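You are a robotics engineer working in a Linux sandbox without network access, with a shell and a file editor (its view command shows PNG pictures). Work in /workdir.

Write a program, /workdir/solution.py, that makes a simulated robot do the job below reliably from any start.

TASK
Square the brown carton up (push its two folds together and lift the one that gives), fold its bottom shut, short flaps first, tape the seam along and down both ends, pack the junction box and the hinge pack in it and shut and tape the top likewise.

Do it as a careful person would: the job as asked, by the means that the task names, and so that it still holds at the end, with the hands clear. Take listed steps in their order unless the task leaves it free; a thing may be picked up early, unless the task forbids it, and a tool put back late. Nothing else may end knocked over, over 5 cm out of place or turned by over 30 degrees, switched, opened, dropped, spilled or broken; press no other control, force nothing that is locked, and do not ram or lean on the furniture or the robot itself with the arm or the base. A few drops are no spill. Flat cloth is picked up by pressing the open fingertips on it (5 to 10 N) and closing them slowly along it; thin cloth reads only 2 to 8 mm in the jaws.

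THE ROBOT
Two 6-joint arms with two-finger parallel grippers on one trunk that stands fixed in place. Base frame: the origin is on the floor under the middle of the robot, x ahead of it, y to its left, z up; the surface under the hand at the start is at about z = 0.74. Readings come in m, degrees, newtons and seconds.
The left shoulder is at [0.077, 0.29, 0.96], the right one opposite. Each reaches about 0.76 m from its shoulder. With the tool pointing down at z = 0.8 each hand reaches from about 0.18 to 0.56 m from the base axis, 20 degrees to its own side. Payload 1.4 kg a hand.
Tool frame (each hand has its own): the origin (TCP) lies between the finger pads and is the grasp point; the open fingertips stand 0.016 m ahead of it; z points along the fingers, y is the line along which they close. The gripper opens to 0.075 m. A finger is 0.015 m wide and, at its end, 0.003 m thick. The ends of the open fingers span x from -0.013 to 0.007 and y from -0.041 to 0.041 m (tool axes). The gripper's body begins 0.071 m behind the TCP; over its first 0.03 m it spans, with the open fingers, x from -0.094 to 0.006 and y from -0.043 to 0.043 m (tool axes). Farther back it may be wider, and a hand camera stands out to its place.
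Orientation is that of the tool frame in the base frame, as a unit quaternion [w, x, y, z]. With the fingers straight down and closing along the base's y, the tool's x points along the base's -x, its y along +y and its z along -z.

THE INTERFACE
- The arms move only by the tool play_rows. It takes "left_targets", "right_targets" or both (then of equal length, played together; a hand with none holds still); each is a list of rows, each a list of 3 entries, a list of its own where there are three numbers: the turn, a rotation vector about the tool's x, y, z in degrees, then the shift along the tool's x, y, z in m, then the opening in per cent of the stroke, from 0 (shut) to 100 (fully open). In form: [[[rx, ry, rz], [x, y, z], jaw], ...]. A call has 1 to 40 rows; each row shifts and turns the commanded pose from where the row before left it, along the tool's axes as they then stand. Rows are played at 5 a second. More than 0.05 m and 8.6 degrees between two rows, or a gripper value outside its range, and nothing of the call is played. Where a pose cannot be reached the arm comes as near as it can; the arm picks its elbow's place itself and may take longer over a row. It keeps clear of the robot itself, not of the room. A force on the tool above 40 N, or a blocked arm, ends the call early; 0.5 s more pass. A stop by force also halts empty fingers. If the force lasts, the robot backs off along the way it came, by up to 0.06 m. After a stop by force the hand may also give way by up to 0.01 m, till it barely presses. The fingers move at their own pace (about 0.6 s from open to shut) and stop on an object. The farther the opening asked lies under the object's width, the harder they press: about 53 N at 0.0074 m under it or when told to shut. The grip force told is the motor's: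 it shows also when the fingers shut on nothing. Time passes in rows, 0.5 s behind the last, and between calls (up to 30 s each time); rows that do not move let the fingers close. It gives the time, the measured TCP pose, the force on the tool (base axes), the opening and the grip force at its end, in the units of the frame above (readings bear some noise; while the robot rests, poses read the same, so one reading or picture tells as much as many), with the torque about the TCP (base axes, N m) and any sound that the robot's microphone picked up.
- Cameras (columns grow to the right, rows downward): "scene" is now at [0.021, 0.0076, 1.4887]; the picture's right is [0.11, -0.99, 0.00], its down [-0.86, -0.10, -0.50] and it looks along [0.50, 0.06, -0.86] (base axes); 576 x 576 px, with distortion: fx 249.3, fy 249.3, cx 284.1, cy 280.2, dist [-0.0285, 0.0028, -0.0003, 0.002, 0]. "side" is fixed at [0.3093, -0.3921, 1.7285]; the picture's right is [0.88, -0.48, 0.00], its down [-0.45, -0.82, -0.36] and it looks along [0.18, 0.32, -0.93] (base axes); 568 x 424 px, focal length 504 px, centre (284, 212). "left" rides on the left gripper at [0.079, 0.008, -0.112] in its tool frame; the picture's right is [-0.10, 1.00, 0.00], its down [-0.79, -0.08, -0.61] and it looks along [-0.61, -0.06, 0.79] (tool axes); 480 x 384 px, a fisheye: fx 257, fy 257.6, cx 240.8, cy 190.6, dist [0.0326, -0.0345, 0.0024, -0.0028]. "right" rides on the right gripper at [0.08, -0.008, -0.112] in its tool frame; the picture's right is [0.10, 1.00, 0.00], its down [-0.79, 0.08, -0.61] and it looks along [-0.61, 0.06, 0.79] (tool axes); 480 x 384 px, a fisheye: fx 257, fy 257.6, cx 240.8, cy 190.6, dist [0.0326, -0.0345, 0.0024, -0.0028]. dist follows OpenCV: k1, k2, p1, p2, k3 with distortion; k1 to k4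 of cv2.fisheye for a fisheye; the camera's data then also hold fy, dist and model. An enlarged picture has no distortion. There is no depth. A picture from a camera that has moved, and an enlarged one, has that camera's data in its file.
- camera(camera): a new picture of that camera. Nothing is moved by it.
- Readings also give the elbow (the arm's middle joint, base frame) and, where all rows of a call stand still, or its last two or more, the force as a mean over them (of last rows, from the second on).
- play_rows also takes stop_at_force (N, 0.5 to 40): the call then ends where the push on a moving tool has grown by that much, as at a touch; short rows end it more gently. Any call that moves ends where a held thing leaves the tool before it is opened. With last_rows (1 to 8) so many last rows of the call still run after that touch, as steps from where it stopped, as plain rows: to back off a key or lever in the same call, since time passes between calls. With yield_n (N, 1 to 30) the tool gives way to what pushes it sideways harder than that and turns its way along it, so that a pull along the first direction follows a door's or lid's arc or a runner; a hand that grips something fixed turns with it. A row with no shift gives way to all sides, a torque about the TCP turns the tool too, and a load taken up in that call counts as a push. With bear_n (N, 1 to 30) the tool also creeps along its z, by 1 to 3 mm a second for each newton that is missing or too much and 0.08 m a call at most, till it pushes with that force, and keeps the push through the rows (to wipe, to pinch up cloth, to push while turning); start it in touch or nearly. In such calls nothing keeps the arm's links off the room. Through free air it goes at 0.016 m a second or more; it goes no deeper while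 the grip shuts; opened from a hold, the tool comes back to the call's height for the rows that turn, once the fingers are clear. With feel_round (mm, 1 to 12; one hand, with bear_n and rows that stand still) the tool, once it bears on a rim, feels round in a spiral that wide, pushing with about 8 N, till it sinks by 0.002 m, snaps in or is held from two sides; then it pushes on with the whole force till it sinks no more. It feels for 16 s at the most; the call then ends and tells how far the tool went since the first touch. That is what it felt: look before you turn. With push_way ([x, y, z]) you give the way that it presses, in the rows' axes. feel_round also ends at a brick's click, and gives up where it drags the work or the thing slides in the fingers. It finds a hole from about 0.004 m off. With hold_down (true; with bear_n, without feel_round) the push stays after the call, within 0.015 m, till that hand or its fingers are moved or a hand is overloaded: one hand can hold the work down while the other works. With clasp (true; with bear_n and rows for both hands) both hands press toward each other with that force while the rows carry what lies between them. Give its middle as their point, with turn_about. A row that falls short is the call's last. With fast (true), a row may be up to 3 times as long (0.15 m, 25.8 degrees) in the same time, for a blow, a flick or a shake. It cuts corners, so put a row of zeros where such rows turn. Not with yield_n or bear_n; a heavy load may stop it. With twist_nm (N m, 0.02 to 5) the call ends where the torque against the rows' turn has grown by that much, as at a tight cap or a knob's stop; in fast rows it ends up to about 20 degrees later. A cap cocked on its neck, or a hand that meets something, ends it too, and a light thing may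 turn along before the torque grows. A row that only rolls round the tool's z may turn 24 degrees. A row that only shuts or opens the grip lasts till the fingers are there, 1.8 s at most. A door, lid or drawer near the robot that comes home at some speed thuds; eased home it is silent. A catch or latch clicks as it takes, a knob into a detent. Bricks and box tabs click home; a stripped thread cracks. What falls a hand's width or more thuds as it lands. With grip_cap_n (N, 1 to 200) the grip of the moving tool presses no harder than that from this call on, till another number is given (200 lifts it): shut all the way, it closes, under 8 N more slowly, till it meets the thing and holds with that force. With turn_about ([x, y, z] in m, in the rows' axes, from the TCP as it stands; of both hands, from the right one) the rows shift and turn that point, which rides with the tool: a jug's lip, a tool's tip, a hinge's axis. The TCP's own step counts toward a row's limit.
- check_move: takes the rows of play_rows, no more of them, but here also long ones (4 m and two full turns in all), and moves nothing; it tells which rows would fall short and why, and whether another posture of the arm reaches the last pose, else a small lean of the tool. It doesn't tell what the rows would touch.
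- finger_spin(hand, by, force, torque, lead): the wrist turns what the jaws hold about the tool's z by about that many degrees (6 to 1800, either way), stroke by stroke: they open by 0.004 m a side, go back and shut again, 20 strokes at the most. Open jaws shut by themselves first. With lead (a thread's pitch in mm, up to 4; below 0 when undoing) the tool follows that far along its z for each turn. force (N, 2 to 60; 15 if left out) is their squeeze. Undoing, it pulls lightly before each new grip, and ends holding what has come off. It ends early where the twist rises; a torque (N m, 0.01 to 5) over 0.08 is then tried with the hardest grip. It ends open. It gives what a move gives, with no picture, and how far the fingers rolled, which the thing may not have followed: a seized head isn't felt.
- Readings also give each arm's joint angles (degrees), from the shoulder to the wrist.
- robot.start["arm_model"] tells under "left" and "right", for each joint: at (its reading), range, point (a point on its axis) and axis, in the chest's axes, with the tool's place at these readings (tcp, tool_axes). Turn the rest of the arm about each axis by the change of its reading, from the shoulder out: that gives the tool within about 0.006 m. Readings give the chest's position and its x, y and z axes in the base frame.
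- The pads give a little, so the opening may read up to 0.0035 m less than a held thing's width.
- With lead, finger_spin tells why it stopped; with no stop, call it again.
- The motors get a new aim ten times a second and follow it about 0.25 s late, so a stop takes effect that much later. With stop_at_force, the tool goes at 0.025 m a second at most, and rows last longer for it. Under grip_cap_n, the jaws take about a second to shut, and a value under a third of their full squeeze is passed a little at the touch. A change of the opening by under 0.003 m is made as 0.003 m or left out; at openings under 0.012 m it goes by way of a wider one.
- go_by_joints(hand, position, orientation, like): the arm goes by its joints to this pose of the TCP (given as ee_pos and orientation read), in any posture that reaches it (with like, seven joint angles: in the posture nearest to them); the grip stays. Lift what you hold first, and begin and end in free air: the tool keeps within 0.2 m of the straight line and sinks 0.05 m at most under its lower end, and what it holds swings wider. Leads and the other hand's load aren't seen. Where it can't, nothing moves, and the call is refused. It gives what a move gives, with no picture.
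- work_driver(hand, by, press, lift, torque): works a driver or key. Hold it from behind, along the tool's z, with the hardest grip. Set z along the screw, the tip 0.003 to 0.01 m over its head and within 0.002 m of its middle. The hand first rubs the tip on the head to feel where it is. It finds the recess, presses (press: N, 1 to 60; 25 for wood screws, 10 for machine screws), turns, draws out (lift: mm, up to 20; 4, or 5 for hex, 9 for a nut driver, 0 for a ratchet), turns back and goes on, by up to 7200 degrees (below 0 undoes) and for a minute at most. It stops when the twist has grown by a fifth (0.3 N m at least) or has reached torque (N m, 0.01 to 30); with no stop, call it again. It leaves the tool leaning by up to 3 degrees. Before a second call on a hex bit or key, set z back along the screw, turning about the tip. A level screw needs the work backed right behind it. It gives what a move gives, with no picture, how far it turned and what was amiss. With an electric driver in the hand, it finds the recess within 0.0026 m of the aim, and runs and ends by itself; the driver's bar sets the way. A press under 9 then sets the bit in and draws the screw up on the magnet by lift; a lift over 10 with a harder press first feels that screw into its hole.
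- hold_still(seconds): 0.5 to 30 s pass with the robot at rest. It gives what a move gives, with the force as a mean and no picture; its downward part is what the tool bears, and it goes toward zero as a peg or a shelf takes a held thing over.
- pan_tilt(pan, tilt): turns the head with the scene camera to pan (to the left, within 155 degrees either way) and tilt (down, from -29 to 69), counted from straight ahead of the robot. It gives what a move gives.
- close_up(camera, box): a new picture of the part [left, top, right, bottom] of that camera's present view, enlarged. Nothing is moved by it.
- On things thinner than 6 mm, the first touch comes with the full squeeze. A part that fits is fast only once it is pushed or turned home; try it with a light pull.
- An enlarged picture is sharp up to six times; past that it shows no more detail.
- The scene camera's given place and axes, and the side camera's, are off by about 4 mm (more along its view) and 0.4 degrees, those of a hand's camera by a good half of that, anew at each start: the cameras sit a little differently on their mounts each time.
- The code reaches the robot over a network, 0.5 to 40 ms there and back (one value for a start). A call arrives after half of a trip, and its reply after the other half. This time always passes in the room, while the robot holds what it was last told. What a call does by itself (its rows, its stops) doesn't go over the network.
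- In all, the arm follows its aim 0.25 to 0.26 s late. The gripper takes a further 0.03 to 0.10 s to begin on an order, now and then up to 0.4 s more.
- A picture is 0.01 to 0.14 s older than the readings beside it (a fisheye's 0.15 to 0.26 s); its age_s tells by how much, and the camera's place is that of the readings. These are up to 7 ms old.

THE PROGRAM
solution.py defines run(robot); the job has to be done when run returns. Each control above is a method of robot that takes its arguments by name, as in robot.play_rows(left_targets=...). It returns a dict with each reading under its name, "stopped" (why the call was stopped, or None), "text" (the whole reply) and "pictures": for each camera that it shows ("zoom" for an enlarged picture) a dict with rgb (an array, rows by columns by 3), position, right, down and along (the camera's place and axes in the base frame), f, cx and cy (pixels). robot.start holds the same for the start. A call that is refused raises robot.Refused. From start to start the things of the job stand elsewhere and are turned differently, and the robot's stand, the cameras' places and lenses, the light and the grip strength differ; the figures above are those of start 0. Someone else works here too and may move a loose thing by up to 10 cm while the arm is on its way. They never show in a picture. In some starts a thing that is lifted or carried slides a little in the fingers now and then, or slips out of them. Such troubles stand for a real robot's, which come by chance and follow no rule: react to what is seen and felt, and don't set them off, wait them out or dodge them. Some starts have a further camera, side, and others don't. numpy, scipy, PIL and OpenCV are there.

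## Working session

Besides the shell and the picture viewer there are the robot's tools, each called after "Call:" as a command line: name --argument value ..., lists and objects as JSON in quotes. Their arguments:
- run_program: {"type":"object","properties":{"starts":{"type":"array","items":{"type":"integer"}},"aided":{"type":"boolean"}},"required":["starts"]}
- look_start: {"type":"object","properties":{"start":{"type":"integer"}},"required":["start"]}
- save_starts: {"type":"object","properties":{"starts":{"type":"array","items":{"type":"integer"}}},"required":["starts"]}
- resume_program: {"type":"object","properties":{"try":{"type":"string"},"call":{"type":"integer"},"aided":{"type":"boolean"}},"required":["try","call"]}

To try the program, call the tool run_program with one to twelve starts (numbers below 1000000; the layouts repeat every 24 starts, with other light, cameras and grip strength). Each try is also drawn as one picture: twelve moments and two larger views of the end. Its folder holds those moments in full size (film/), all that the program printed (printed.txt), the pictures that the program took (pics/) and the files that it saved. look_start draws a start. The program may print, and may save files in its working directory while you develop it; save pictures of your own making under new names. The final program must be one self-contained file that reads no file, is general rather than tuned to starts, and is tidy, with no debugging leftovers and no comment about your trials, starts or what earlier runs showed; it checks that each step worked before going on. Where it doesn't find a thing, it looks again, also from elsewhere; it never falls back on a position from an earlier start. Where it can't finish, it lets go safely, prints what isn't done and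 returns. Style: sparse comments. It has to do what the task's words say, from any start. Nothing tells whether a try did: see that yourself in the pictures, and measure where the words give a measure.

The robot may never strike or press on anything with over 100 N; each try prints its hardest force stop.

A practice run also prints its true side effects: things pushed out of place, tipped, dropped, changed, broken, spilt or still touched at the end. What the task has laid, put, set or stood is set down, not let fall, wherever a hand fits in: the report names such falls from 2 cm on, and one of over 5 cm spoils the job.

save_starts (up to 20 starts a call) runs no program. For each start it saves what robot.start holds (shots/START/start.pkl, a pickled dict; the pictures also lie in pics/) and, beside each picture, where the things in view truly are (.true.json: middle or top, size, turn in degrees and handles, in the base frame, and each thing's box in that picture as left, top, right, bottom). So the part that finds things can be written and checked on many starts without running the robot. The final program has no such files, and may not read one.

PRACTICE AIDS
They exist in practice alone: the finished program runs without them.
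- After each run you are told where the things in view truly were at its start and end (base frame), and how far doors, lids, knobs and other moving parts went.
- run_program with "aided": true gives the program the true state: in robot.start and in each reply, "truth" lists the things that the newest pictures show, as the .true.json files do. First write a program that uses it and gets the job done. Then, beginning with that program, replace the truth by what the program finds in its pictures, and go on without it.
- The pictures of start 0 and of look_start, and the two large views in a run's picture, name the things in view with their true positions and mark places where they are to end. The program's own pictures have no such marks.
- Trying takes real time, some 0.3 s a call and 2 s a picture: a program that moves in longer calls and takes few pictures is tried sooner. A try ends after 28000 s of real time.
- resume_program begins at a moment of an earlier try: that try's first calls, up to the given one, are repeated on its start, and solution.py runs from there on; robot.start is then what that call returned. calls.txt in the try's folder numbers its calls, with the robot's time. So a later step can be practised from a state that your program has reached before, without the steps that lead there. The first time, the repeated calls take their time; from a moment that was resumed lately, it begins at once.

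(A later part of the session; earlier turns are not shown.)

Call:
run_program --starts '[120,123,124,126,128,131,133,140]' --aided true

```text
start 120: the program ran to its end; ended at 957 s after 608 calls; force stops 0; side effects: none; picture: runs/143_start120/film.png
truly, at the start (base frame, m): brown carton middle [0.459, -0.116, 0.75], turned -97.0 degrees; junction box middle [0.461, 0.146, 0.769], turned 44.0 degrees; brown carton inside top [0.42, -0.111, 0.822], turned -97.0 degrees; hinge pack middle [0.564, 0.109, 0.765], turned 101.0 degrees; brown carton right bottom flap middle [0.361, -0.275, 0.752], turned to -0.0 degrees (shut 90.0, open 0.0); red tape gun middle [0.483, -0.47, 0.777], turned -24.0 degrees; brown carton back bottom flap middle [0.361, -0.245, 0.759], turned to 0.0 degrees (shut 90.0, open 0.0); brown carton back wall middle [0.442, -0.255, 0.759], turned to 178.0 degrees (shut 90.0, open 0.0); brown carton back top flap middle [0.522, -0.265, 0.759], turned to 0.0 degrees (shut 90.0, open 0.0)
truly, at the end (base frame, m): brown carton middle [0.568, -0.054, 0.865], turned 78.0 degrees; junction box middle [0.506, 0.32, 0.769], turned 2.0 degrees; brown carton inside top [0.498, -0.039, 0.904], turned 78.0 degrees; hinge pack middle [0.573, 0.196, 0.765], turned 168.0 degrees; brown carton left wall middle [0.477, -0.136, 0.865], turned to 88.3 degrees (shut 90.0, open 0.0); brown carton right bottom flap middle [0.511, 0.028, 0.906], turned to 90.1 degrees (shut 90.0, open 0.0); brown carton left bottom flap middle [0.485, -0.102, 0.907], turned to 90.0 degrees (shut 90.0, open 0.0); brown carton right wall middle [0.52, 0.063, 0.865], turned to 88.3 degrees (shut 90.0, open 0.0); brown carton back bottom flap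 middle [0.463, -0.027, 0.91], turned to 90.3 degrees (shut 90.0, open 0.0); brown carton back wall middle [0.428, -0.02, 0.865], turned to 91.7 degrees (shut 90.0, open 0.0); brown carton left top flap middle [0.477, -0.137, 0.787], turned to -0.2 degrees (shut 90.0, open 0.0); brown carton right top flap middle [0.52, 0.062, 0.787], turned to 0.9 degrees (shut 90.0, open 0.0); brown carton front bottom flap middle [0.533, -0.046, 0.91], turned to 90.3 degrees (shut 90.0, open 0.0); red tape gun middle [0.493, -0.484, 0.777], turned -24.0 degrees; brown carton back top flap middle [0.429, -0.02, 0.783], turned to 0.3 degrees (shut 90.0, open 0.0); brown carton front top flap middle [0.567, -0.054, 0.783], turned to 0.9 degrees (shut 90.0, open 0.0)
truly, parts that move: brown carton right bottom flap turns from 90 (shut) to 0 (open) degrees: -0 at the start, -0 to 151.8 on the way, 90.1 at the end; brown carton back bottom flap turns from 90 (shut) to 0 (open) degrees: 0 at the start, -41.4 to 90.4 on the way, 90.3 at the end; brown carton back wall turns from 90 (shut) to 0 (open) degrees: 178 at the start, 45 to 178 on the way, 91.7 at the end; brown carton back top flap turns from 90 (shut) to 0 (open) degrees: 0 at the start, -1.2 to 1.6 on the way, 0.3 at the end; brown carton front bottom flap turns from 90 (shut) to 0 (open) degrees: 0 at the start, 0 to 90.3 on the way, 90.3 at the end; brown carton front top flap turns from 90 (shut) to 0 (open) degrees: 0 at the start, -0.1 to 3.7 on the way, 0.9 at the end; brown carton left wall turns from 90 (shut) to 0 (open) degrees: 2 at the start, 2 to 135 on the way, 88.3 at the end; brown carton left bottom flap turns from 90 (shut) to 0 (open) degrees: 0 at the start, 0 to 100.2 on the way, 90 at the end

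start 123: the program ran to its end; ended at 460 s after 282 calls; force stops 0; side effects: none; picture: runs/143_start123/film.png
truly, at the start (base frame, m): brown carton middle [0.521, -0.123, 0.749], turned -80.0 degrees; junction box middle [0.492, 0.115, 0.768], turned 33.0 degrees; brown carton inside top [0.482, -0.13, 0.82], turned -80.0 degrees; hinge pack middle [0.594, 0.157, 0.764], turned -89.0 degrees; brown carton left bottom flap middle [0.44, -0.107, 0.755], turned to 0.0 degrees (shut 90.0, open 0.0); brown carton front bottom flap middle [0.441, -0.137, 0.749], turned to 0.0 degrees (shut 90.0, open 0.0); brown carton back bottom flap middle [0.466, -0.275, 0.757], turned to 0.0 degrees (shut 90.0, open 0.0); brown carton left wall middle [0.516, -0.093, 0.755], turned to 2.0 degrees (shut 90.0, open 0.0); brown carton back wall middle [0.546, -0.261, 0.757], turned to 178.0 degrees (shut 90.0, open 0.0); brown carton left top flap middle [0.592, -0.08, 0.755], turned to 0.0 degrees (shut 90.0, open 0.0); brown carton front top flap middle [0.601, -0.109, 0.749], turned to 0.0 degrees (shut 90.0, open 0.0); brown carton back top flap middle [0.626, -0.246, 0.757], turned to 0.0 degrees (shut 90.0, open 0.0)
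truly, at the end (base frame, m): brown carton middle [0.495, -0.069, 0.749], turned -81.0 degrees; junction box middle [0.523, 0.293, 0.768], turned -1.0 degrees; brown carton inside top [0.456, -0.076, 0.82], turned -81.0 degrees; hinge pack middle [0.592, 0.189, 0.764], turned -12.0 degrees; brown carton back bottom flap middle [0.437, -0.22, 0.757], turned to 0.5 degrees (shut 90.0, open 0.0); brown carton back wall middle [0.517, -0.208, 0.757], turned to 178.0 degrees (shut 90.0, open 0.0); brown carton back top flap middle [0.598, -0.195, 0.757], turned to 0.4 degrees (shut 90.0, open 0.0); brown carton front bottom flap middle [0.415, -0.082, 0.749], turned to 0.1 degrees (shut 90.0, open 0.0); red tape gun middle [0.562, -0.5, 0.776], turned -12.0 degrees; brown carton left bottom flap middle [0.414, -0.052, 0.755], turned to 0.3 degrees (shut 90.0, open 0.0); brown carton left wall middle [0.491, -0.04, 0.755], turned to 2.0 degrees (shut 90.0, open 0.0); brown carton front top flap middle [0.576, -0.057, 0.749], turned to 0.0 degrees (shut 90.0, open 0.0); brown carton left top flap middle [0.567, -0.028, 0.755], turned to 0.0 degrees (shut 90.0, open 0.0)
truly, parts that move: brown carton left bottom flap turns from 90 (shut) to 0 (open) degrees: 0 at the start, 0 to 0.5 on the way, 0.3 at the end; brown carton front bottom flap turns from 90 (shut) to 0 (open) degrees: 0 at the start, 0 to 0.1 on the way, 0.1 at the end; brown carton back bottom flap turns from 90 (shut) to 0 (open) degrees: 0 at the start, 0 to 0.6 on the way, 0.5 at the end; brown carton left wall turns from 90 (shut) to 0 (open) degrees: 2 at the start, 2 to 2 on the way, 2 at the end; brown carton back wall turns from 90 (shut) to 0 (open) degrees: 178 at the start, 178 to 178 on the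 way, 178 at the end; brown carton left top flap turns from 90 (shut) to 0 (open) degrees: 0 at the start, 0 to 0 on the way, 0 at the end; brown carton front top flap turns from 90 (shut) to 0 (open) degrees: 0 at the start, 0 to 0 on the way, 0 at the end; brown carton back top flap turns from 90 (shut) to 0 (open) degrees: 0 at the start, 0 to 0.6 on the way, 0.4 at the end

start 124: the program ran to its end; ended at 1135 s after 687 calls; force stops 0; side effects: none; picture: runs/143_start124/film.png
truly, at the start (base frame, m): brown carton middle [0.497, -0.076, 0.744], turned -59.0 degrees; junction box middle [0.411, 0.196, 0.763], turned -165.0 degrees; brown carton inside top [0.463, -0.096, 0.816], turned -59.0 degrees; hinge pack middle [0.579, 0.193, 0.759], turned -120.0 degrees; red tape gun middle [0.558, -0.368, 0.771], turned -9.0 degrees; brown carton back bottom flap middle [0.499, -0.238, 0.753], turned to 0.0 degrees (shut 90.0, open 0.0)
truly, at the end (base frame, m): brown carton middle [0.567, -0.076, 0.859], turned 67.0 degrees; junction box middle [0.517, 0.318, 0.763], turned -178.0 degrees; brown carton inside top [0.501, -0.047, 0.898], turned 67.0 degrees; hinge pack middle [0.581, 0.195, 0.759], turned -120.0 degrees; brown carton left wall middle [0.462, -0.139, 0.859], turned to 88.2 degrees (shut 90.0, open 0.0); brown carton left bottom flap middle [0.477, -0.106, 0.9], turned to 90.0 degrees (shut 90.0, open 0.0); brown carton right bottom flap middle [0.528, 0.016, 0.9], turned to 90.2 degrees (shut 90.0, open 0.0); brown carton back bottom flap middle [0.47, -0.029, 0.904], turned to 90.3 degrees (shut 90.0, open 0.0); brown carton back wall middle [0.437, -0.015, 0.859], turned to 91.8 degrees (shut 90.0,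 open 0.0); brown carton right wall middle [0.543, 0.048, 0.859], turned to 88.2 degrees (shut 90.0, open 0.0); brown carton left top flap middle [0.462, -0.138, 0.781], turned to 1.1 degrees (shut 90.0, open 0.0); brown carton front bottom flap middle [0.535, -0.062, 0.904], turned to 90.3 degrees (shut 90.0, open 0.0); brown carton right top flap middle [0.543, 0.047, 0.781], turned to 1.4 degrees (shut 90.0, open 0.0); brown carton back top flap middle [0.437, -0.015, 0.777], turned to 0.1 degrees (shut 90.0, open 0.0); red tape gun middle [0.575, -0.381, 0.771], turned -10.0 degrees; brown carton front top flap middle [0.567, -0.076, 0.777], turned to 0.6 degrees (shut 90.0, open 0.0)
truly, parts that move: brown carton back bottom flap turns from 90 (shut) to 0 (open) degrees: 0 at the start, -28.1 to 90.4 on the way, 90.3 at the end; brown carton back wall turns from 90 (shut) to 0 (open) degrees: 178 at the start, 45 to 178 on the way, 91.8 at the end; brown carton front bottom flap turns from 90 (shut) to 0 (open) degrees: 0 at the start, -0.1 to 90.4 on the way, 90.3 at the end; brown carton left top flap turns from 90 (shut) to 0 (open) degrees: 0 at the start, -2.9 to 1.2 on the way, 1.1 at the end; brown carton left wall turns from 90 (shut) to 0 (open) degrees: 2 at the start, 2 to 135 on the way, 88.2 at the end; brown carton left bottom flap turns from 90 (shut) to 0 (open) degrees: 0 at the start, 0 to 101 on the way, 90 at the end; brown carton front top flap turns from 90 (shut) to 0 (open) degrees: 0 at the start, -0.2 to 4.4 on the way, 0.6 at the end; brown carton back top flap turns from 90 (shut) to 0 (open) degrees: 0 at the start, -3 to 1.5 on the way, 0.1 at the end

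start 126: the program ran to its end; ended at 1097 s after 694 calls; force stops 0; side effects: none; picture: runs/143_start126/film.png
truly, at the start (base frame, m): brown carton middle [0.535, -0.227, 0.744], turned -124.0 degrees; junction box middle [0.564, -0.003, 0.764], turned -119.0 degrees; brown carton inside top [0.502, -0.206, 0.816], turned -124.0 degrees; hinge pack middle [0.673, -0.049, 0.76], turned -93.0 degrees; brown carton back bottom flap middle [0.389, -0.299, 0.753], turned to 0.0 degrees (shut 90.0, open 0.0); brown carton right bottom flap middle [0.376, -0.326, 0.747], turned to -0.0 degrees (shut 90.0, open 0.0); brown carton back wall middle [0.457, -0.344, 0.753], turned to 178.0 degrees (shut 90.0, open 0.0); brown carton front bottom flap middle [0.467, -0.183, 0.744], turned to 0.0 degrees (shut 90.0, open 0.0); brown carton left bottom flap middle [0.487, -0.16, 0.751], turned to 0.0 degrees (shut 90.0, open 0.0); brown carton back top flap middle [0.525, -0.389, 0.753], turned to 0.0 degrees (shut 90.0, open 0.0); brown carton left wall middle [0.551, -0.202, 0.751], turned to 2.0 degrees (shut 90.0, open 0.0); brown carton front top flap middle [0.602, -0.272, 0.744], turned to 0.0 degrees (shut 90.0, open 0.0); brown carton left top flap middle [0.616, -0.245, 0.751], turned to 0.0 degrees (shut 90.0, open 0.0)
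truly, at the end (base frame, m): brown carton middle [0.601, -0.052, 0.859], turned 82.0 degrees; junction box middle [0.641, 0.188, 0.764], turned -9.0 degrees; brown carton inside top [0.53, -0.043, 0.899], turned 82.0 degrees; hinge pack middle [0.53, 0.266, 0.76], turned -4.0 degrees; brown carton right bottom flap middle [0.538, 0.026, 0.901], turned to 90.5 degrees (shut 90.0, open 0.0); brown carton right wall middle [0.544, 0.062, 0.859], turned to 87.2 degrees (shut 90.0, open 0.0); brown carton left wall middle [0.516, -0.14, 0.859], turned to 87.2 degrees (shut 90.0, open 0.0); brown carton left bottom flap middle [0.523, -0.105, 0.901], turned to 90.0 degrees (shut 90.0, open 0.0); brown carton back bottom flap middle [0.495, -0.031, 0.905], turned to 90.3 degrees (shut 90.0, open 0.0); brown carton back wall middle [0.46, -0.026, 0.859], turned to 92.8 degrees (shut 90.0, open 0.0); brown carton right top flap middle [0.544, 0.061, 0.782], turned to 0.9 degrees (shut 90.0, open 0.0); brown carton left top flap middle [0.516, -0.141, 0.782], turned to -1.0 degrees (shut 90.0, open 0.0); brown carton front bottom flap middle [0.565, -0.048, 0.905], turned to 90.3 degrees (shut 90.0, open 0.0); brown carton back top flap middle [0.46, -0.026, 0.778], turned to 0.4 degrees (shut 90.0, open 0.0); red tape gun middle [0.462, -0.64, 0.772], turned -14.0 degrees; brown carton front top flap middle [0.6, -0.052, 0.778], turned to 0.6 degrees (shut 90.0, open 0.0)
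truly, parts that move: brown carton back bottom flap turns from 90 (shut) to 0 (open) degrees: 0 at the start, -21.8 to 90.4 on the way, 90.3 at the end; brown carton right bottom flap turns from 90 (shut) to 0 (open) degrees: -0 at the start, -0.1 to 153.7 on the way, 90.5 at the end; brown carton back wall turns from 90 (shut) to 0 (open) degrees: 178 at the start, 45 to 178 on the way, 92.8 at the end; brown carton front bottom flap turns from 90 (shut) to 0 (open) degrees: 0 at the start, -3.7 to 90.4 on the way, 90.3 at the end; brown carton left bottom flap turns from 90 (shut) to 0 (open) degrees: 0 at the start, -0.1 to 96.5 on the way, 90 at the end; brown carton back top flap turns from 90 (shut) to 0 (open) degrees: 0 at the start, -4 to 1.6 on the way, 0.4 at the end; brown carton left wall turns from 90 (shut) to 0 (open) degrees: 2 at the start, 2 to 135 on the way, 87.2 at the end; brown carton front top flap turns from 90 (shut) to 0 (open) degrees: 0 at the start, -0.1 to 4.6 on the way, 0.6 at the end

start 128: the program ran to its end; ended at 1031 s after 641 calls; force stops 0; side effects: none; picture: runs/143_start128/film.png
truly, at the start (base frame, m): brown carton middle [0.415, 0.121, 0.74], turned -33.0 degrees; junction box middle [0.337, 0.323, 0.759], turned -11.0 degrees; brown carton inside top [0.393, 0.088, 0.812], turned -33.0 degrees; hinge pack middle [0.438, 0.363, 0.755], turned -83.0 degrees; brown carton left bottom flap middle [0.347, 0.073, 0.746], turned to 0.0 degrees (shut 90.0, open 0.0); brown carton front bottom flap middle [0.37, 0.053, 0.74], turned to 0.0 degrees (shut 90.0, open 0.0); brown carton left wall middle [0.389, 0.137, 0.746], turned to 2.0 degrees (shut 90.0, open 0.0); brown carton back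 bottom flap middle [0.486, -0.024, 0.749], turned to 0.0 degrees (shut 90.0, open 0.0); brown carton back wall middle [0.531, 0.044, 0.749], turned to 178.0 degrees (shut 90.0, open 0.0); brown carton left top flap middle [0.432, 0.202, 0.746], turned to 0.0 degrees (shut 90.0, open 0.0); brown carton front top flap middle [0.459, 0.189, 0.74], turned to 0.0 degrees (shut 90.0, open 0.0); brown carton back top flap middle [0.576, 0.111, 0.749], turned to 0.0 degrees (shut 90.0, open 0.0); red tape gun middle [0.572, -0.28, 0.767], turned 27.0 degrees
truly, at the end (base frame, m): brown carton middle [0.59, 0.012, 0.855], turned 78.0 degrees; junction box middle [0.42, 0.496, 0.759], turned 30.0 degrees; brown carton inside top [0.52, 0.027, 0.894], turned 78.0 degrees; hinge pack middle [0.51, 0.426, 0.755], turned -164.0 degrees; brown carton right bottom flap middle [0.533, 0.093, 0.896], turned to 90.1 degrees (shut 90.0, open 0.0); brown carton back bottom flap middle [0.484, 0.036, 0.9], turned to 90.3 degrees (shut 90.0, open 0.0); brown carton back wall middle [0.449, 0.043, 0.855], turned to 90.9 degrees (shut 90.0, open 0.0); brown carton right wall middle [0.54, 0.127, 0.855], turned to 89.1 degrees (shut 90.0, open 0.0); brown carton front bottom flap middle [0.555, 0.019, 0.9], turned to 90.3 degrees (shut 90.0, open 0.0); brown carton right top flap middle [0.54, 0.127, 0.777], turned to 1.0 degrees (shut 90.0, open 0.0); brown carton back top flap middle [0.45, 0.043, 0.773], turned to 0.3 degrees (shut 90.0, open 0.0); brown carton left bottom flap middle [0.507, -0.037, 0.896], turned to 90.0 degrees (shut 90.0, open 0.0); brown carton left wall middle [0.499, -0.072, 0.855], turned to 89.1 degrees (shut 90.0, open 0.0); red tape gun middle [0.587,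 -0.287, 0.767], turned 27.0 degrees; brown carton left top flap middle [0.499, -0.073, 0.777], turned to -1.1 degrees (shut 90.0, open 0.0); brown carton front top flap middle [0.589, 0.012, 0.773], turned to 0.9 degrees (shut 90.0, open 0.0)
truly, parts that move: brown carton left bottom flap turns from 90 (shut) to 0 (open) degrees: 0 at the start, 0 to 96.3 on the way, 90 at the end; brown carton front bottom flap turns from 90 (shut) to 0 (open) degrees: 0 at the start, -0.1 to 90.4 on the way, 90.3 at the end; brown carton left wall turns from 90 (shut) to 0 (open) degrees: 2 at the start, 2 to 135 on the way, 89.1 at the end; brown carton back bottom flap turns from 90 (shut) to 0 (open) degrees: 0 at the start, -45.7 to 90.4 on the way, 90.3 at the end; brown carton back wall turns from 90 (shut) to 0 (open) degrees: 178 at the start, 45 to 178 on the way, 90.9 at the end; brown carton left top flap turns from 90 (shut) to 0 (open) degrees: 0 at the start, -3.2 to 0 on the way, -1.1 at the end; brown carton front top flap turns from 90 (shut) to 0 (open) degrees: 0 at the start, -0.5 to 3.9 on the way, 0.9 at the end; brown carton back top flap turns from 90 (shut) to 0 (open) degrees: 0 at the start, -3.3 to 1.9 on the way, 0.3 at the end

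start 131: the program ran to its end; ended at 1121 s after 669 calls; force stops 0; side effects: none; picture: runs/143_start131/film.png
truly, at the start (base frame, m): brown carton middle [0.356, -0.25, 0.741], turned -115.0 degrees; junction box middle [0.441, 0.071, 0.76], turned -9.0 degrees; brown carton inside top [0.32, -0.233, 0.812], turned -115.0 degrees; hinge pack middle [0.548, 0.014, 0.756], turned 42.0 degrees; brown carton back top flap middle [0.37, -0.411, 0.749], turned to 0.0 degrees (shut 90.0, open 0.0); brown carton back wall middle [0.297, -0.377, 0.749], turned to 178.0 degrees (shut 90.0, open 0.0); brown carton front top flap middle [0.43, -0.285, 0.741], turned to 0.0 degrees (shut 90.0, open 0.0); brown carton left top flap middle [0.439, -0.256, 0.747], turned to 0.0 degrees (shut 90.0, open 0.0); brown carton left wall middle [0.369, -0.223, 0.747], turned to 2.0 degrees (shut 90.0, open 0.0); brown carton back bottom flap middle [0.223, -0.342, 0.749], turned to 0.0 degrees (shut 90.0, open 0.0); brown carton front bottom flap middle [0.283, -0.216, 0.741], turned to 0.0 degrees (shut 90.0, open 0.0); brown carton left bottom flap middle [0.299, -0.19, 0.747], turned to 0.0 degrees (shut 90.0, open 0.0); red tape gun middle [0.371, -0.604, 0.768], turned -24.0 degrees; leaflet middle [0.698, -0.281, 0.872], turned -107.0 degrees
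truly, at the end (base frame, m): brown carton middle [0.569, -0.036, 0.855], turned 82.0 degrees; junction box middle [0.457, 0.268, 0.76], turned -5.0 degrees; brown carton inside top [0.498, -0.026, 0.895], turned 82.0 degrees; hinge pack middle [0.59, 0.188, 0.756], turned -12.0 degrees; brown carton right bottom flap middle [0.506, 0.043, 0.897], turned to 90.5 degrees (shut 90.0, open 0.0); brown carton right wall middle [0.513, 0.078, 0.855], turned to 87.5 degrees (shut 90.0, open 0.0); brown carton back bottom flap middle [0.463, -0.015, 0.901], turned to 90.3 degrees (shut 90.0, open 0.0); brown carton left wall middle [0.484, -0.124, 0.855], turned to 87.5 degrees (shut 90.0, open 0.0); brown carton back wall middle [0.428, -0.01, 0.855], turned to 92.5 degrees (shut 90.0, open 0.0); brown carton left bottom flap middle [0.491, -0.089, 0.897], turned to 90.0 degrees (shut 90.0, open 0.0); brown carton right top flap middle [0.513, 0.077, 0.778], turned to 0.9 degrees (shut 90.0, open 0.0); brown carton front bottom flap middle [0.534, -0.031, 0.901], turned to 90.3 degrees (shut 90.0, open 0.0); brown carton left top flap middle [0.484, -0.124, 0.778], turned to -1.0 degrees (shut 90.0, open 0.0); brown carton back top flap middle [0.428, -0.01, 0.774], turned to 0.5 degrees (shut 90.0, open 0.0); leaflet middle [0.698, -0.281, 0.872], turned -107.0 degrees; red tape gun middle [0.372, -0.614, 0.768], turned -25.0 degrees
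truly, parts that move: brown carton back top flap turns from 90 (shut) to 0 (open) degrees: 0 at the start, -1.4 to 2.1 on the way, 0.5 at the end; brown carton back wall turns from 90 (shut) to 0 (open) degrees: 178 at the start, 45 to 178 on the way, 92.5 at the end; brown carton front top flap turns from 90 (shut) to 0 (open) degrees: 0 at the start, -1 to 6.2 on the way, 0.6 at the end; brown carton left top flap turns from 90 (shut) to 0 (open) degrees: 0 at the start, -1.4 to 0 on the way, -1 at the end; brown carton left wall turns from 90 (shut) to 0 (open) degrees: 2 at the start, 2 to 135 on the way, 87.5 at the end; brown carton back bottom flap turns from 90 (shut) to 0 (open) degrees: 0 at the start, -39.6 to 90.4 on the way, 90.3 at the end; brown carton front bottom flap turns from 90 (shut) to 0 (open) degrees: 0 at the start, -0.5 to 90.4 on the way, 90.3 at the end; brown carton left bottom flap turns from 90 (shut) to 0 (open) degrees: 0 at the start, 0 to 100 on the way, 90 at the end

start 133: the program ran to its end; ended at 1155 s after 737 calls; force stops 0; side effects: none; picture: runs/143_start133/film.png
truly, at the start (base frame, m): brown carton middle [0.513, -0.072, 0.745], turned -68.0 degrees; junction box middle [0.408, 0.182, 0.764], turned -131.0 degrees; brown carton inside top [0.476, -0.087, 0.816], turned -68.0 degrees; hinge pack middle [0.588, 0.184, 0.76], turned -113.0 degrees; brown carton left bottom flap middle [0.43, -0.073, 0.751], turned to 0.0 degrees (shut 90.0, open 0.0); brown carton front bottom flap middle [0.437, -0.102, 0.745], turned to 0.0 degrees (shut 90.0, open 0.0); brown carton back bottom flap middle [0.489, -0.232, 0.754], turned to 0.0 degrees (shut 90.0, open 0.0); brown carton left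 wall middle [0.502, -0.044, 0.751], turned to 2.0 degrees (shut 90.0, open 0.0); brown carton back wall middle [0.565, -0.202, 0.754], turned to 178.0 degrees (shut 90.0, open 0.0); brown carton left top flap middle [0.573, -0.015, 0.751], turned to 0.0 degrees (shut 90.0, open 0.0); brown carton front top flap middle [0.588, -0.041, 0.745], turned to 0.0 degrees (shut 90.0, open 0.0); brown carton back top flap middle [0.64, -0.171, 0.754], turned to 0.0 degrees (shut 90.0, open 0.0); red tape gun middle [0.524, -0.426, 0.772], turned -8.0 degrees
truly, at the end (base frame, m): brown carton middle [0.579, -0.014, 0.859], turned 79.0 degrees; junction box middle [0.502, 0.29, 0.764], turned 178.0 degrees; brown carton inside top [0.508, 0.0, 0.899], turned 79.0 degrees; hinge pack middle [0.588, 0.184, 0.76], turned -113.0 degrees; brown carton right bottom flap middle [0.52, 0.065, 0.901], turned to 90.2 degrees (shut 90.0, open 0.0); brown carton right wall middle [0.527, 0.1, 0.859], turned to 89.7 degrees (shut 90.0, open 0.0); brown carton back bottom flap middle [0.472, 0.007, 0.905], turned to 90.3 degrees (shut 90.0, open 0.0); brown carton back wall middle [0.437, 0.014, 0.859], turned to 90.3 degrees (shut 90.0, open 0.0); brown carton left wall middle [0.489, -0.1, 0.859], turned to 89.7 degrees (shut 90.0, open 0.0); brown carton front bottom flap middle [0.543, -0.007, 0.905], turned to 90.3 degrees (shut 90.0, open 0.0); brown carton left bottom flap middle [0.496, -0.065, 0.901], turned to 90.0 degrees (shut 90.0, open 0.0); brown carton right top flap middle [0.527, 0.099, 0.782], turned to 1.2 degrees (shut 90.0, open 0.0); brown carton back top flap middle [0.438, 0.014, 0.778], turned to 0.2 degrees (shut 90.0, open 0.0); red tape gun middle [0.532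, -0.436, 0.772], turned -7.0 degrees; brown carton left top flap middle [0.489, -0.099, 0.782], turned to 0.9 degrees (shut 90.0, open 0.0); brown carton front top flap middle [0.578, -0.013, 0.778], turned to 0.7 degrees (shut 90.0, open 0.0)
truly, parts that move: brown carton left bottom flap turns from 90 (shut) to 0 (open) degrees: 0 at the start, 0 to 101.6 on the way, 90 at the end; brown carton front bottom flap turns from 90 (shut) to 0 (open) degrees: 0 at the start, -0.1 to 90.4 on the way, 90.3 at the end; brown carton back bottom flap turns from 90 (shut) to 0 (open) degrees: 0 at the start, -40.2 to 90.4 on the way, 90.3 at the end; brown carton left wall turns from 90 (shut) to 0 (open) degrees: 2 at the start, 2 to 135 on the way, 89.7 at the end; brown carton back wall turns from 90 (shut) to 0 (open) degrees: 178 at the start, 45 to 178 on the way, 90.3 at the end; brown carton left top flap turns from 90 (shut) to 0 (open) degrees: 0 at the start, -1.7 to 1 on the way, 0.9 at the end; brown carton front top flap turns from 90 (shut) to 0 (open) degrees: 0 at the start, -1.2 to 2.4 on the way, 0.7 at the end; brown carton back top flap turns from 90 (shut) to 0 (open) degrees: 0 at the start, -1.7 to 2 on the way, 0.2 at the end

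start 140: the program ran to its end; ended at 1048 s after 671 calls; force stops 0; side effects: none; picture: runs/143_start140/film.png
truly, at the start (base frame, m): junction box middle [0.504, 0.087, 0.759], turned 63.0 degrees; brown carton inside top [0.514, -0.112, 0.812], turned -121.0 degrees; hinge pack middle [0.679, 0.094, 0.755], turned -127.0 degrees; red tape gun middle [0.451, -0.544, 0.767], turned -14.0 degrees; brown carton right bottom flap middle [0.395, -0.239, 0.742], turned to -0.0 degrees (shut 90.0, open 0.0); brown carton back bottom flap middle [0.407, -0.211, 0.749], turned to 0.0 degrees (shut 90.0, open 0.0); brown carton back wall middle [0.477, -0.252, 0.749], turned to 178.0 degrees (shut 90.0, open 0.0); brown carton back top flap middle [0.547, -0.293, 0.749], turned to 0.0 degrees (shut 90.0, open 0.0)
truly, at the end (base frame, m): brown carton middle [0.569, -0.066, 0.855], turned 74.0 degrees; junction box middle [0.513, 0.279, 0.759], turned 178.0 degrees; brown carton inside top [0.5, -0.047, 0.894], turned 74.0 degrees; hinge pack middle [0.595, 0.176, 0.755], turned 167.0 degrees; brown carton left wall middle [0.473, -0.144, 0.855], turned to 89.2 degrees (shut 90.0, open 0.0); brown carton left bottom flap middle [0.483, -0.11, 0.896], turned to 90.0 degrees (shut 90.0, open 0.0); brown carton right bottom flap middle [0.517, 0.018, 0.896], turned to 90.1 degrees (shut 90.0, open 0.0); brown carton right wall middle [0.527, 0.052, 0.855], turned to 89.2 degrees (shut 90.0, open 0.0); brown carton back bottom flap middle [0.465, -0.036, 0.9], turned to 90.3 degrees (shut 90.0, open 0.0); brown carton back wall middle [0.431, -0.026, 0.855], turned to 90.8 degrees (shut 90.0, open 0.0); brown carton left top flap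 middle [0.472, -0.145, 0.777], turned to -0.9 degrees (shut 90.0, open 0.0); brown carton front bottom flap middle [0.535, -0.057, 0.9], turned to 90.3 degrees (shut 90.0, open 0.0); brown carton right top flap middle [0.527, 0.051, 0.777], turned to 0.9 degrees (shut 90.0, open 0.0); brown carton back top flap middle [0.431, -0.026, 0.773], turned to 0.6 degrees (shut 90.0, open 0.0); red tape gun middle [0.457, -0.561, 0.767], turned -14.0 degrees; brown carton front top flap middle [0.569, -0.066, 0.773], turned to 0.5 degrees (shut 90.0, open 0.0)
truly, parts that move: brown carton right bottom flap turns from 90 (shut) to 0 (open) degrees: -0 at the start, -0.1 to 153 on the way, 90.1 at the end; brown carton back bottom flap turns from 90 (shut) to 0 (open) degrees: 0 at the start, -26.1 to 90.4 on the way, 90.3 at the end; brown carton back wall turns from 90 (shut) to 0 (open) degrees: 178 at the start, 45 to 178 on the way, 90.8 at the end; brown carton back top flap turns from 90 (shut) to 0 (open) degrees: 0 at the start, -3.4 to 2.2 on the way, 0.6 at the end; brown carton left bottom flap turns from 90 (shut) to 0 (open) degrees: 0 at the start, 0 to 97.5 on the way, 90 at the end; brown carton front bottom flap turns from 90 (shut) to 0 (open) degrees: 0 at the start, 0 to 90.3 on the way, 90.3 at the end; brown carton front top flap turns from 90 (shut) to 0 (open) degrees: 0 at the start, -0.6 to 4.5 on the way, 0.5 at the end; brown carton left wall turns from 90 (shut) to 0 (open) degrees: 2 at the start, 2 to 135 on the way, 89.2 at the end
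```

```bash
cd /workdir && cp final_136.py solution.py; for d in runs/143*; do echo $d; grep -o "DROP.*\|LANDED.*\|DONE.*\|HALT.*\|.*Error.*\|restore.*\|blocked.*" $d/out.txt | cut -c1-80 | tr '\n' ' ' | sed 's/DROP/\n  DROP/g; s/  */ /g'; echo; done
```

```text
runs/143_start120

 DROP call 190 row 14/16 LANDED ([0.454, -0.114, 1.072], 71.0, 92) 0.0217 DONE 0 
 DROP call 311 row 3/4 LANDED ([0.481, -0.101, 1.048], 76.0, 92) 0.0217 DONE 1 
 DROP call 416 row 11/13 LANDED ([0.454, -0.28, 0.909], 73.0, 90) 0.0217 DONE 2 
 DROP call 521 row 8/13 LANDED ([0.462, -0.289, 0.911], 67.0, 86) 0.0217 DONE 3 
runs/143_start123
HALT the carton does not square up 
runs/143_start124

 DROP call 180 row 0/4 LANDED ([0.473, -0.11, 1.042], 64.0, 90) 0.0217 DONE 0 
 DROP call 320 row 1/3 LANDED ([0.446, -0.231, 1.039], 68.0, 90) 0.0217 DONE 1 restore [ 0.4234 -0.4136 0.7595] [ 43. -5. -180.] 
 DROP call 449 row 21/28 LANDED ([0.684, -0.234, 0.792], -91.0, 90) 0.0 restore [ 0.6881 -0.1388 0.7737] [-91. -21. -90.] restore [ 0.4569 -0.511 0.7615] [ 41. -3. 179.] restore [ 0.4963 -0.3744 0.768 ] [-9. 0. 0.] DONE 2 
 DROP call 600 row 6/17 LANDED ([0.42, -0.245, 1.054], 63.0, 92) 0.0217 DONE 3 
runs/143_start126

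 DROP call 216 row 0/16 LANDED ([0.477, -0.307, 0.969], 71.0, 90) 0.0218 DONE 0 
 DROP call 331 row 11/15 LANDED ([0.52, -0.112, 1.063], 78.0, 91) 0.0218 DONE 1 
 DROP call 461 row 1/5 LANDED ([0.504, -0.215, 1.042], 77.0, 90) 0.0218 DONE 2 
 DROP call 607 row 1/4 LANDED ([0.516, -0.24, 0.966], 75.0, 90) 0.022 DONE 3 
runs/143_start128

 DROP call 225 row 10/14 LANDED ([0.493, -0.223, 0.896], 67.0, 90) 0.0218 DONE 0 
 DROP call 340 row 9/13 LANDED ([0.494, -0.22, 0.894], 72.0, 90) 0.0218 DONE 1 
 DROP call 446 row 12/16 LANDED ([0.506, -0.038, 1.059], 73.0, 90) 0.0218 DONE 2 
 DROP call 554 row 0/3 LANDED ([0.499, -0.046, 1.038], 75.0, 91) 0.0218 DONE 3 
runs/143_start131

 DROP call 209 row 8/15 LANDED ([0.441, -0.177, 1.06], 71.0, 92) 0.0218 DONE 0 
 DROP call 324 row 12/15 LANDED ([0.484, -0.096, 1.059], 82.0, 93) 0.0218 DONE 1 
 DROP call 430 row 5/15 LANDED ([0.469, -0.224, 1.058], 83.0, 93) 0.0218 DONE 2 
 DROP call 535 row 5/18 LANDED ([0.328, -0.447, 0.788], -58.0, 90) 0.0 restore [ 0.2781 -0.3701 0.7689] [-58. -27. 90.] restore [ 0.2945 -0.5862 0.7538] [-32. -3. 179.] restore [ 0.3411 -0.159 0.7542] [ -39. -4. -178.] restore [ 0.3079 -0.5956 0.7598] [-25. 0. 0.] DONE 3 
runs/143_start133

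 DROP call 175 row 6/16 LANDED ([0.43, -0.241, 1.061], 63.0, 90) 0.0218 restore [ 0.4633 -0.1764 0.7615] [-13. -6. 89.] restore [ 0.4534 -0.5507 0.7682] [37. 0. 0.] restore [ 0.4434 -0.434 0.7682] [-8. 0. 0.] DONE 0 
 DROP call 348 row 3/5 LANDED ([0.463, -0.175, 1.052], 71.0, 88) 0.0218 restore [ 0.4379 -0.5105 0.7682] [21. 0. 0.] restore [ 0.4445 -0.4337 0.7682] [-8. 0. 0.] DONE 1 
 DROP call 466 row 2/15 LANDED ([0.475, -0.227, 1.01], 70.0, 90) 0.0218 restore [ 0.4777 -0.4755 0.7682] [-7. 0. 0.] restore [ 0.4421 -0.4309 0.7682] [-8. 0. 0.] DONE 2 
 DROP call 650 row 2/3 LANDED ([0.476, -0.189, 0.944], 67.0, 88) 0.0227 DONE 3 
runs/143_start140

 DROP call 242 row 1/5 LANDED ([0.399, -0.266, 0.903], 64.0, 89) 0.022 DONE 0 
 DROP call 357 row 1/16 LANDED ([0.463, -0.282, 0.974], 67.0, 90) 0.0217 DONE 1 
 DROP call 462 row 7/13 LANDED ([0.407, -0.448, 0.767], 22.0, 0) 0.0 restore [ 0.3365 -0.4948 0.763 ] [22. 0. 0.] restore [ 0.3712 -0.5418 0.763 ] [-14. 0. 0.] DONE 2 
 DROP call 584 row 1/4 LANDED ([0.479, -0.112, 1.034], 71.0, 90) 0.0226 DONE 3 
```

```bash
cd /workdir && grep -n "" runs/143_start123/out.txt | sed -n '28,80p' | cut -c1-190; sed -n '/def crack_open/,$p' src/square.py | cut -c1-230
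```

```text
28:109 table 44 15.9 L12,10,-64 F-2,0,14 o0 R53,-94,-26 F-7,-2,14 o74
29:111 hook -113 2.6 R51,-95,-23 F-2,0,2 o75
30:112 hook -103 6.1 R51,-86,-18 F-2,0,2 o75
31:113 hook -94 11.9 R49,-78,-12 F-2,-1,2 o75
32:114 hook -86 17.7 R47,-70,-5 F-3,0,2 o75
33:115 rubbed R45,-58,19 F-1,0,-2 o75
34:117 pinch R53,-102,-15 F2,1,-3 o0
35:!! recover the flap is not in the hand
36:[124] see [ 0.493 -0.141] -84 err [-8 1 3] [0 0 0] a 1/2 f [0 0 0 0]/[0 0 0 0]
37:[125] see [ 0.493 -0.141] -84 err [-8 1 3] [0 0 0] a 1/2 f [0 0 0 0]/[0 0 0 0]
38:128 table 44 15.9 L12,11,-64 F-2,1,14 o0 R51,-91,-26 F-8,-1,15 o74
39:130 hook -112 3.5 R52,-94,-23 F-6,-1,5 o75
40:131 hook -104 7.1 R52,-86,-19 F-3,0,2 o75
41:132 hook -94 11.5 R49,-77,-13 F-3,0,2 o75
42:133 hook -85 18.2 R48,-69,-6 F-2,0,2 o75
43:134 rubbed R46,-57,18 F0,0,-3 o75
44:136 pinch R53,-101,-16 F0,1,-2 o0
45:!! recover the flap is not in the hand
46:[143] see [ 0.493 -0.141] -84 err [-8 1 3] [0 0 0] a 1/2 f [0 0 0 0]/[0 0 0 0]
47:[144] see [ 0.493 -0.141] -84 err [-8 1 3] [0 0 0] a 1/2 f [0 0 0 0]/[0 0 0 0]
48:147 table 44 15.8 L11,12,-64 F-2,0,15 o0 R51,-90,-26 F-7,0,15 o75
49:149 hook -111 3.5 R52,-92,-23 F-4,0,6 o75
50:150 hook -102 6.9 R52,-85,-19 F-1,0,2 o75
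51:151 hook -93 11.8 R49,-76,-13 F-2,0,2 o75
52:152 hook -85 17.7 R48,-69,-6 F-2,-1,3 o75
53:153 rubbed R45,-57,19 F-1,0,-3 o75
54:155 pinch R53,-100,-15 F1,1,-3 o0
55:!! recover the flap is not in the hand
56:[162] see [ 0.493 -0.141] -84 err [-8 1 3] [0 0 0] a 1/2 f [0 0 0 0]/[0 0 0 0]
57:[163] see [ 0.493 -0.141] -84 err [-8 1 3] [0 0 0] a 1/2 f [0 0 0 0]/[0 0 0 0]
58:166 table 44 16.3 L10,12,-64 F-3,1,14 o0 R51,-90,-25 F-6,0,13 o75
59:168 hook -110 3.3 R52,-92,-23 F-4,0,4 o75
60:169 hook -103 6.2 R51,-85,-20 F-2,0,1 o75
61:170 hook -93 11.9 R50,-76,-13 F-2,1,1 o75
62:171 hook -85 17.2 R48,-69,-7 F-2,-1,2 o75
63:172 rubbed R47,-58,17 F-1,0,-3 o75
64:174 pinch R54,-100,-17 F3,1,-3 o0
65:!! recover the flap is not in the hand
66:[181] see [ 0.494 -0.141] -83 err [-8 1 3] [0 0 0] a 1/2 f [0 0 0 0]/[0 0 0 0]
67:[182] see [ 0.494 -0.141] -83 err [-8 1 3] [0 0 0] a 1/2 f [0 0 0 0]/[0 0 0 0]
68:185 table 44 16.0 L12,12,-64 F-1,0,14 o0 R50,-90,-26 F-7,-1,15 o74
69:187 hook -110 3.1 K502,-141,821 ypr-83,0,0 a2 R52,-92,-23 F-5,0,6 o75
70:188 hook -104 4.7 R53,-86,-21 F-2,0,2 o75
71:189 hook -93 11.2 R50,-76,-14 F-2,0,2 o75
72:190 hook -84 17.0 R48,-68,-7 F-3,0,2 o75
73:191 rubbed R46,-57,16 F0,0,-3 o75
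74:193 pinch R53,-99,-16 F1,0,-3 o0
75:!! recover the flap is not in the hand
76:[200] see [ 0.494 -0.14 ] -83 err [-8 1 3] [0 0 0] a 1/2 f [0 0 0 0]/[0 0 0 0]
77:[201] see [ 0.494 -0.14 ] -83 err [-8 1 3] [0 0 0] a 1/2 f [0 0 0 0]/[0 0 0 0]
78:204 table 44 15.4 L11,12,-64 F-1,1,16 o0 R51,-91,-26 F-7,-1,15 o74
79:206 hook -109 3.8 R52,-91,-23 F-6,0,6 o75
80:207 hook -102 5.9 R53,-84,-20 F-3,0,2 o75
    def crack_open(self):
        """Lifts the upper wall by its flap, level, while the left hand holds the left fold down."""
        bot, way = self.bot, self.flat_way(self.carton[0])
        moves = way @ inv(way[0])
        moves = moves[:1 + np.cumprod(ik("right", moves[1:] @ bot.cmd["right"])[1] > 3).sum()]
        self.travel(self.around(), left=REST["left"])
        bot.play(right=moves @ bot.cmd["right"]); st(f"moved {len(moves)}/{len(way)}")
        self.carton = moves[-1] @ self.carton[0], *self.carton[1:]
        A = pressing("right", bot.cmd["right"], Z * 2)
        C, yaw, *_ = self.flat()
        L = reaching("left", down(yaw + 80, 32, -45), at(C, (-0.085, -0.02, 0.06)))
        stop = lambda h: tip(at(C, (-0.085, -0.02, h)), L)
        opened = lambda a, force=0: pressing("right", shifted(A, C[:3, :3] @ (rot(Y, -a) @ X - X) * SHORT), C[:3, :3] @ rot(Y, -0.7 * a) @ Z * force)
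        self.move(left=stop(0.05))
        bot.go("left", stop(0.005), speed=0.05)
        bot.go("right", *[opened(a, 3.8) for a in (15, 30, 45)], speed=0.05, rest=2); st("lifted", "right")
        bot.go("right", pressing("right", opened(30), A[:3, 1] * 3), speed=0.06); st("lowered", "right")
        bot.grip("right", 70)
        bot.play(left=bot.line("left", stop(0.06)), right=bot.line("right", shifted(bot.hand("right"), -C[:3, 1] * 0.03 + Z * 0.01))); st("free")

    def push_folds(self, seconds):
        """Pushes the right fold, between the open fingers, toward the left one and holds it well past square, since it springs back."""
        bot = self.bot
        C, yaw, angle, _ = self.flat()
        U, pad = C[:3, 0], vec(0, -0.025, 0.016)
        L = reaching("left", down(yaw + 90, 52, yaw + 20), at(C, (-0.1, -0.01, 0.05)))
        R = reaching("right", down(yaw + 90, 33, yaw + 180), at(C, (0.24, -0.01, 0.09)), at(C, (0.15, -0.01, 0.19)))
        stop = lambda gap, force=0.0: pressing("left", tip(at(C, (-0.104 - gap, -0.01, 0.002 + gap / 4)), L), (U - 0.3 * Z) * force)

        def push(a, force=0.0, gap=0.0):
            u, h = np.subtract(arc(SHORT, a), arc(0.028, max(a, 57)))
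            way = rot(C[:3, 1], -np.interp(a, (0, 30, 90, 110, 130), (0, 15, 42, 50, 76))) @ -U
            return pressing("right", tip(at(C, (0.103 + u + gap, -0.01, 0.004 + h)), R, pad), way * force, pad)

        self.travel(self.around(*self.carton), dict(left=0, right=67), left=shifted(stop(0.025), Z * 0.025), right=shifted(push(angle, gap=0.02), Z * 0.02))
        bot.play(left=bot.line("left", stop(0.012), stop(0, 2), speed=0.05), right=bot.line("right", push(angle, gap=0.012), push(angle), speed=0.05)); st("ready", *SIDES)
        angles = np.arange(angle, 137, 3)
        bot.play(left=[stop(0, 3) if a < 122 else stop((a - 122) * 0.006) for a in angles],
                 right=[push(a, 3) for a in angles] + [push(136, 6)], rest=round(seconds * 5)); st("top", *SIDES)
        bot.play(right=[push(a) for a in range(135, 84, -6)] + [shifted(push(85, gap=0.02), Z * 0.03)]); st("free")

    def square(self):
        def check(angle):
            K, before, flaps = self.carton
            self.carton = K @ pose(X * (arc(SHORT / 2, angle)[0] - arc(SHORT / 2, before)[0])), angle, flaps
            self.rest()
            return self.see(self.carton, (K, before, flaps))[1]

        height = 0.003
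        for n in tries(10, "the carton does not square up"):
            with self.guarded():
                if self.see()[1] > 10:
                    self.push_folds(6 + n // 2)
                    if check(88) > 86:
                        return
                    continue
                self.lay_out()
                self.take_flap(height)
                caught = self.bot.opening("right")
                if not 0.001 < caught < 0.0055:
                    height = np.clip(height + np.sign(caught - 0.003) * 0.0015, 0, 0.006)
                    raise Stopped("the flap is not in the hand")
                self.crack_open()
                self.carton[2][2] = -15
                check(25)
```

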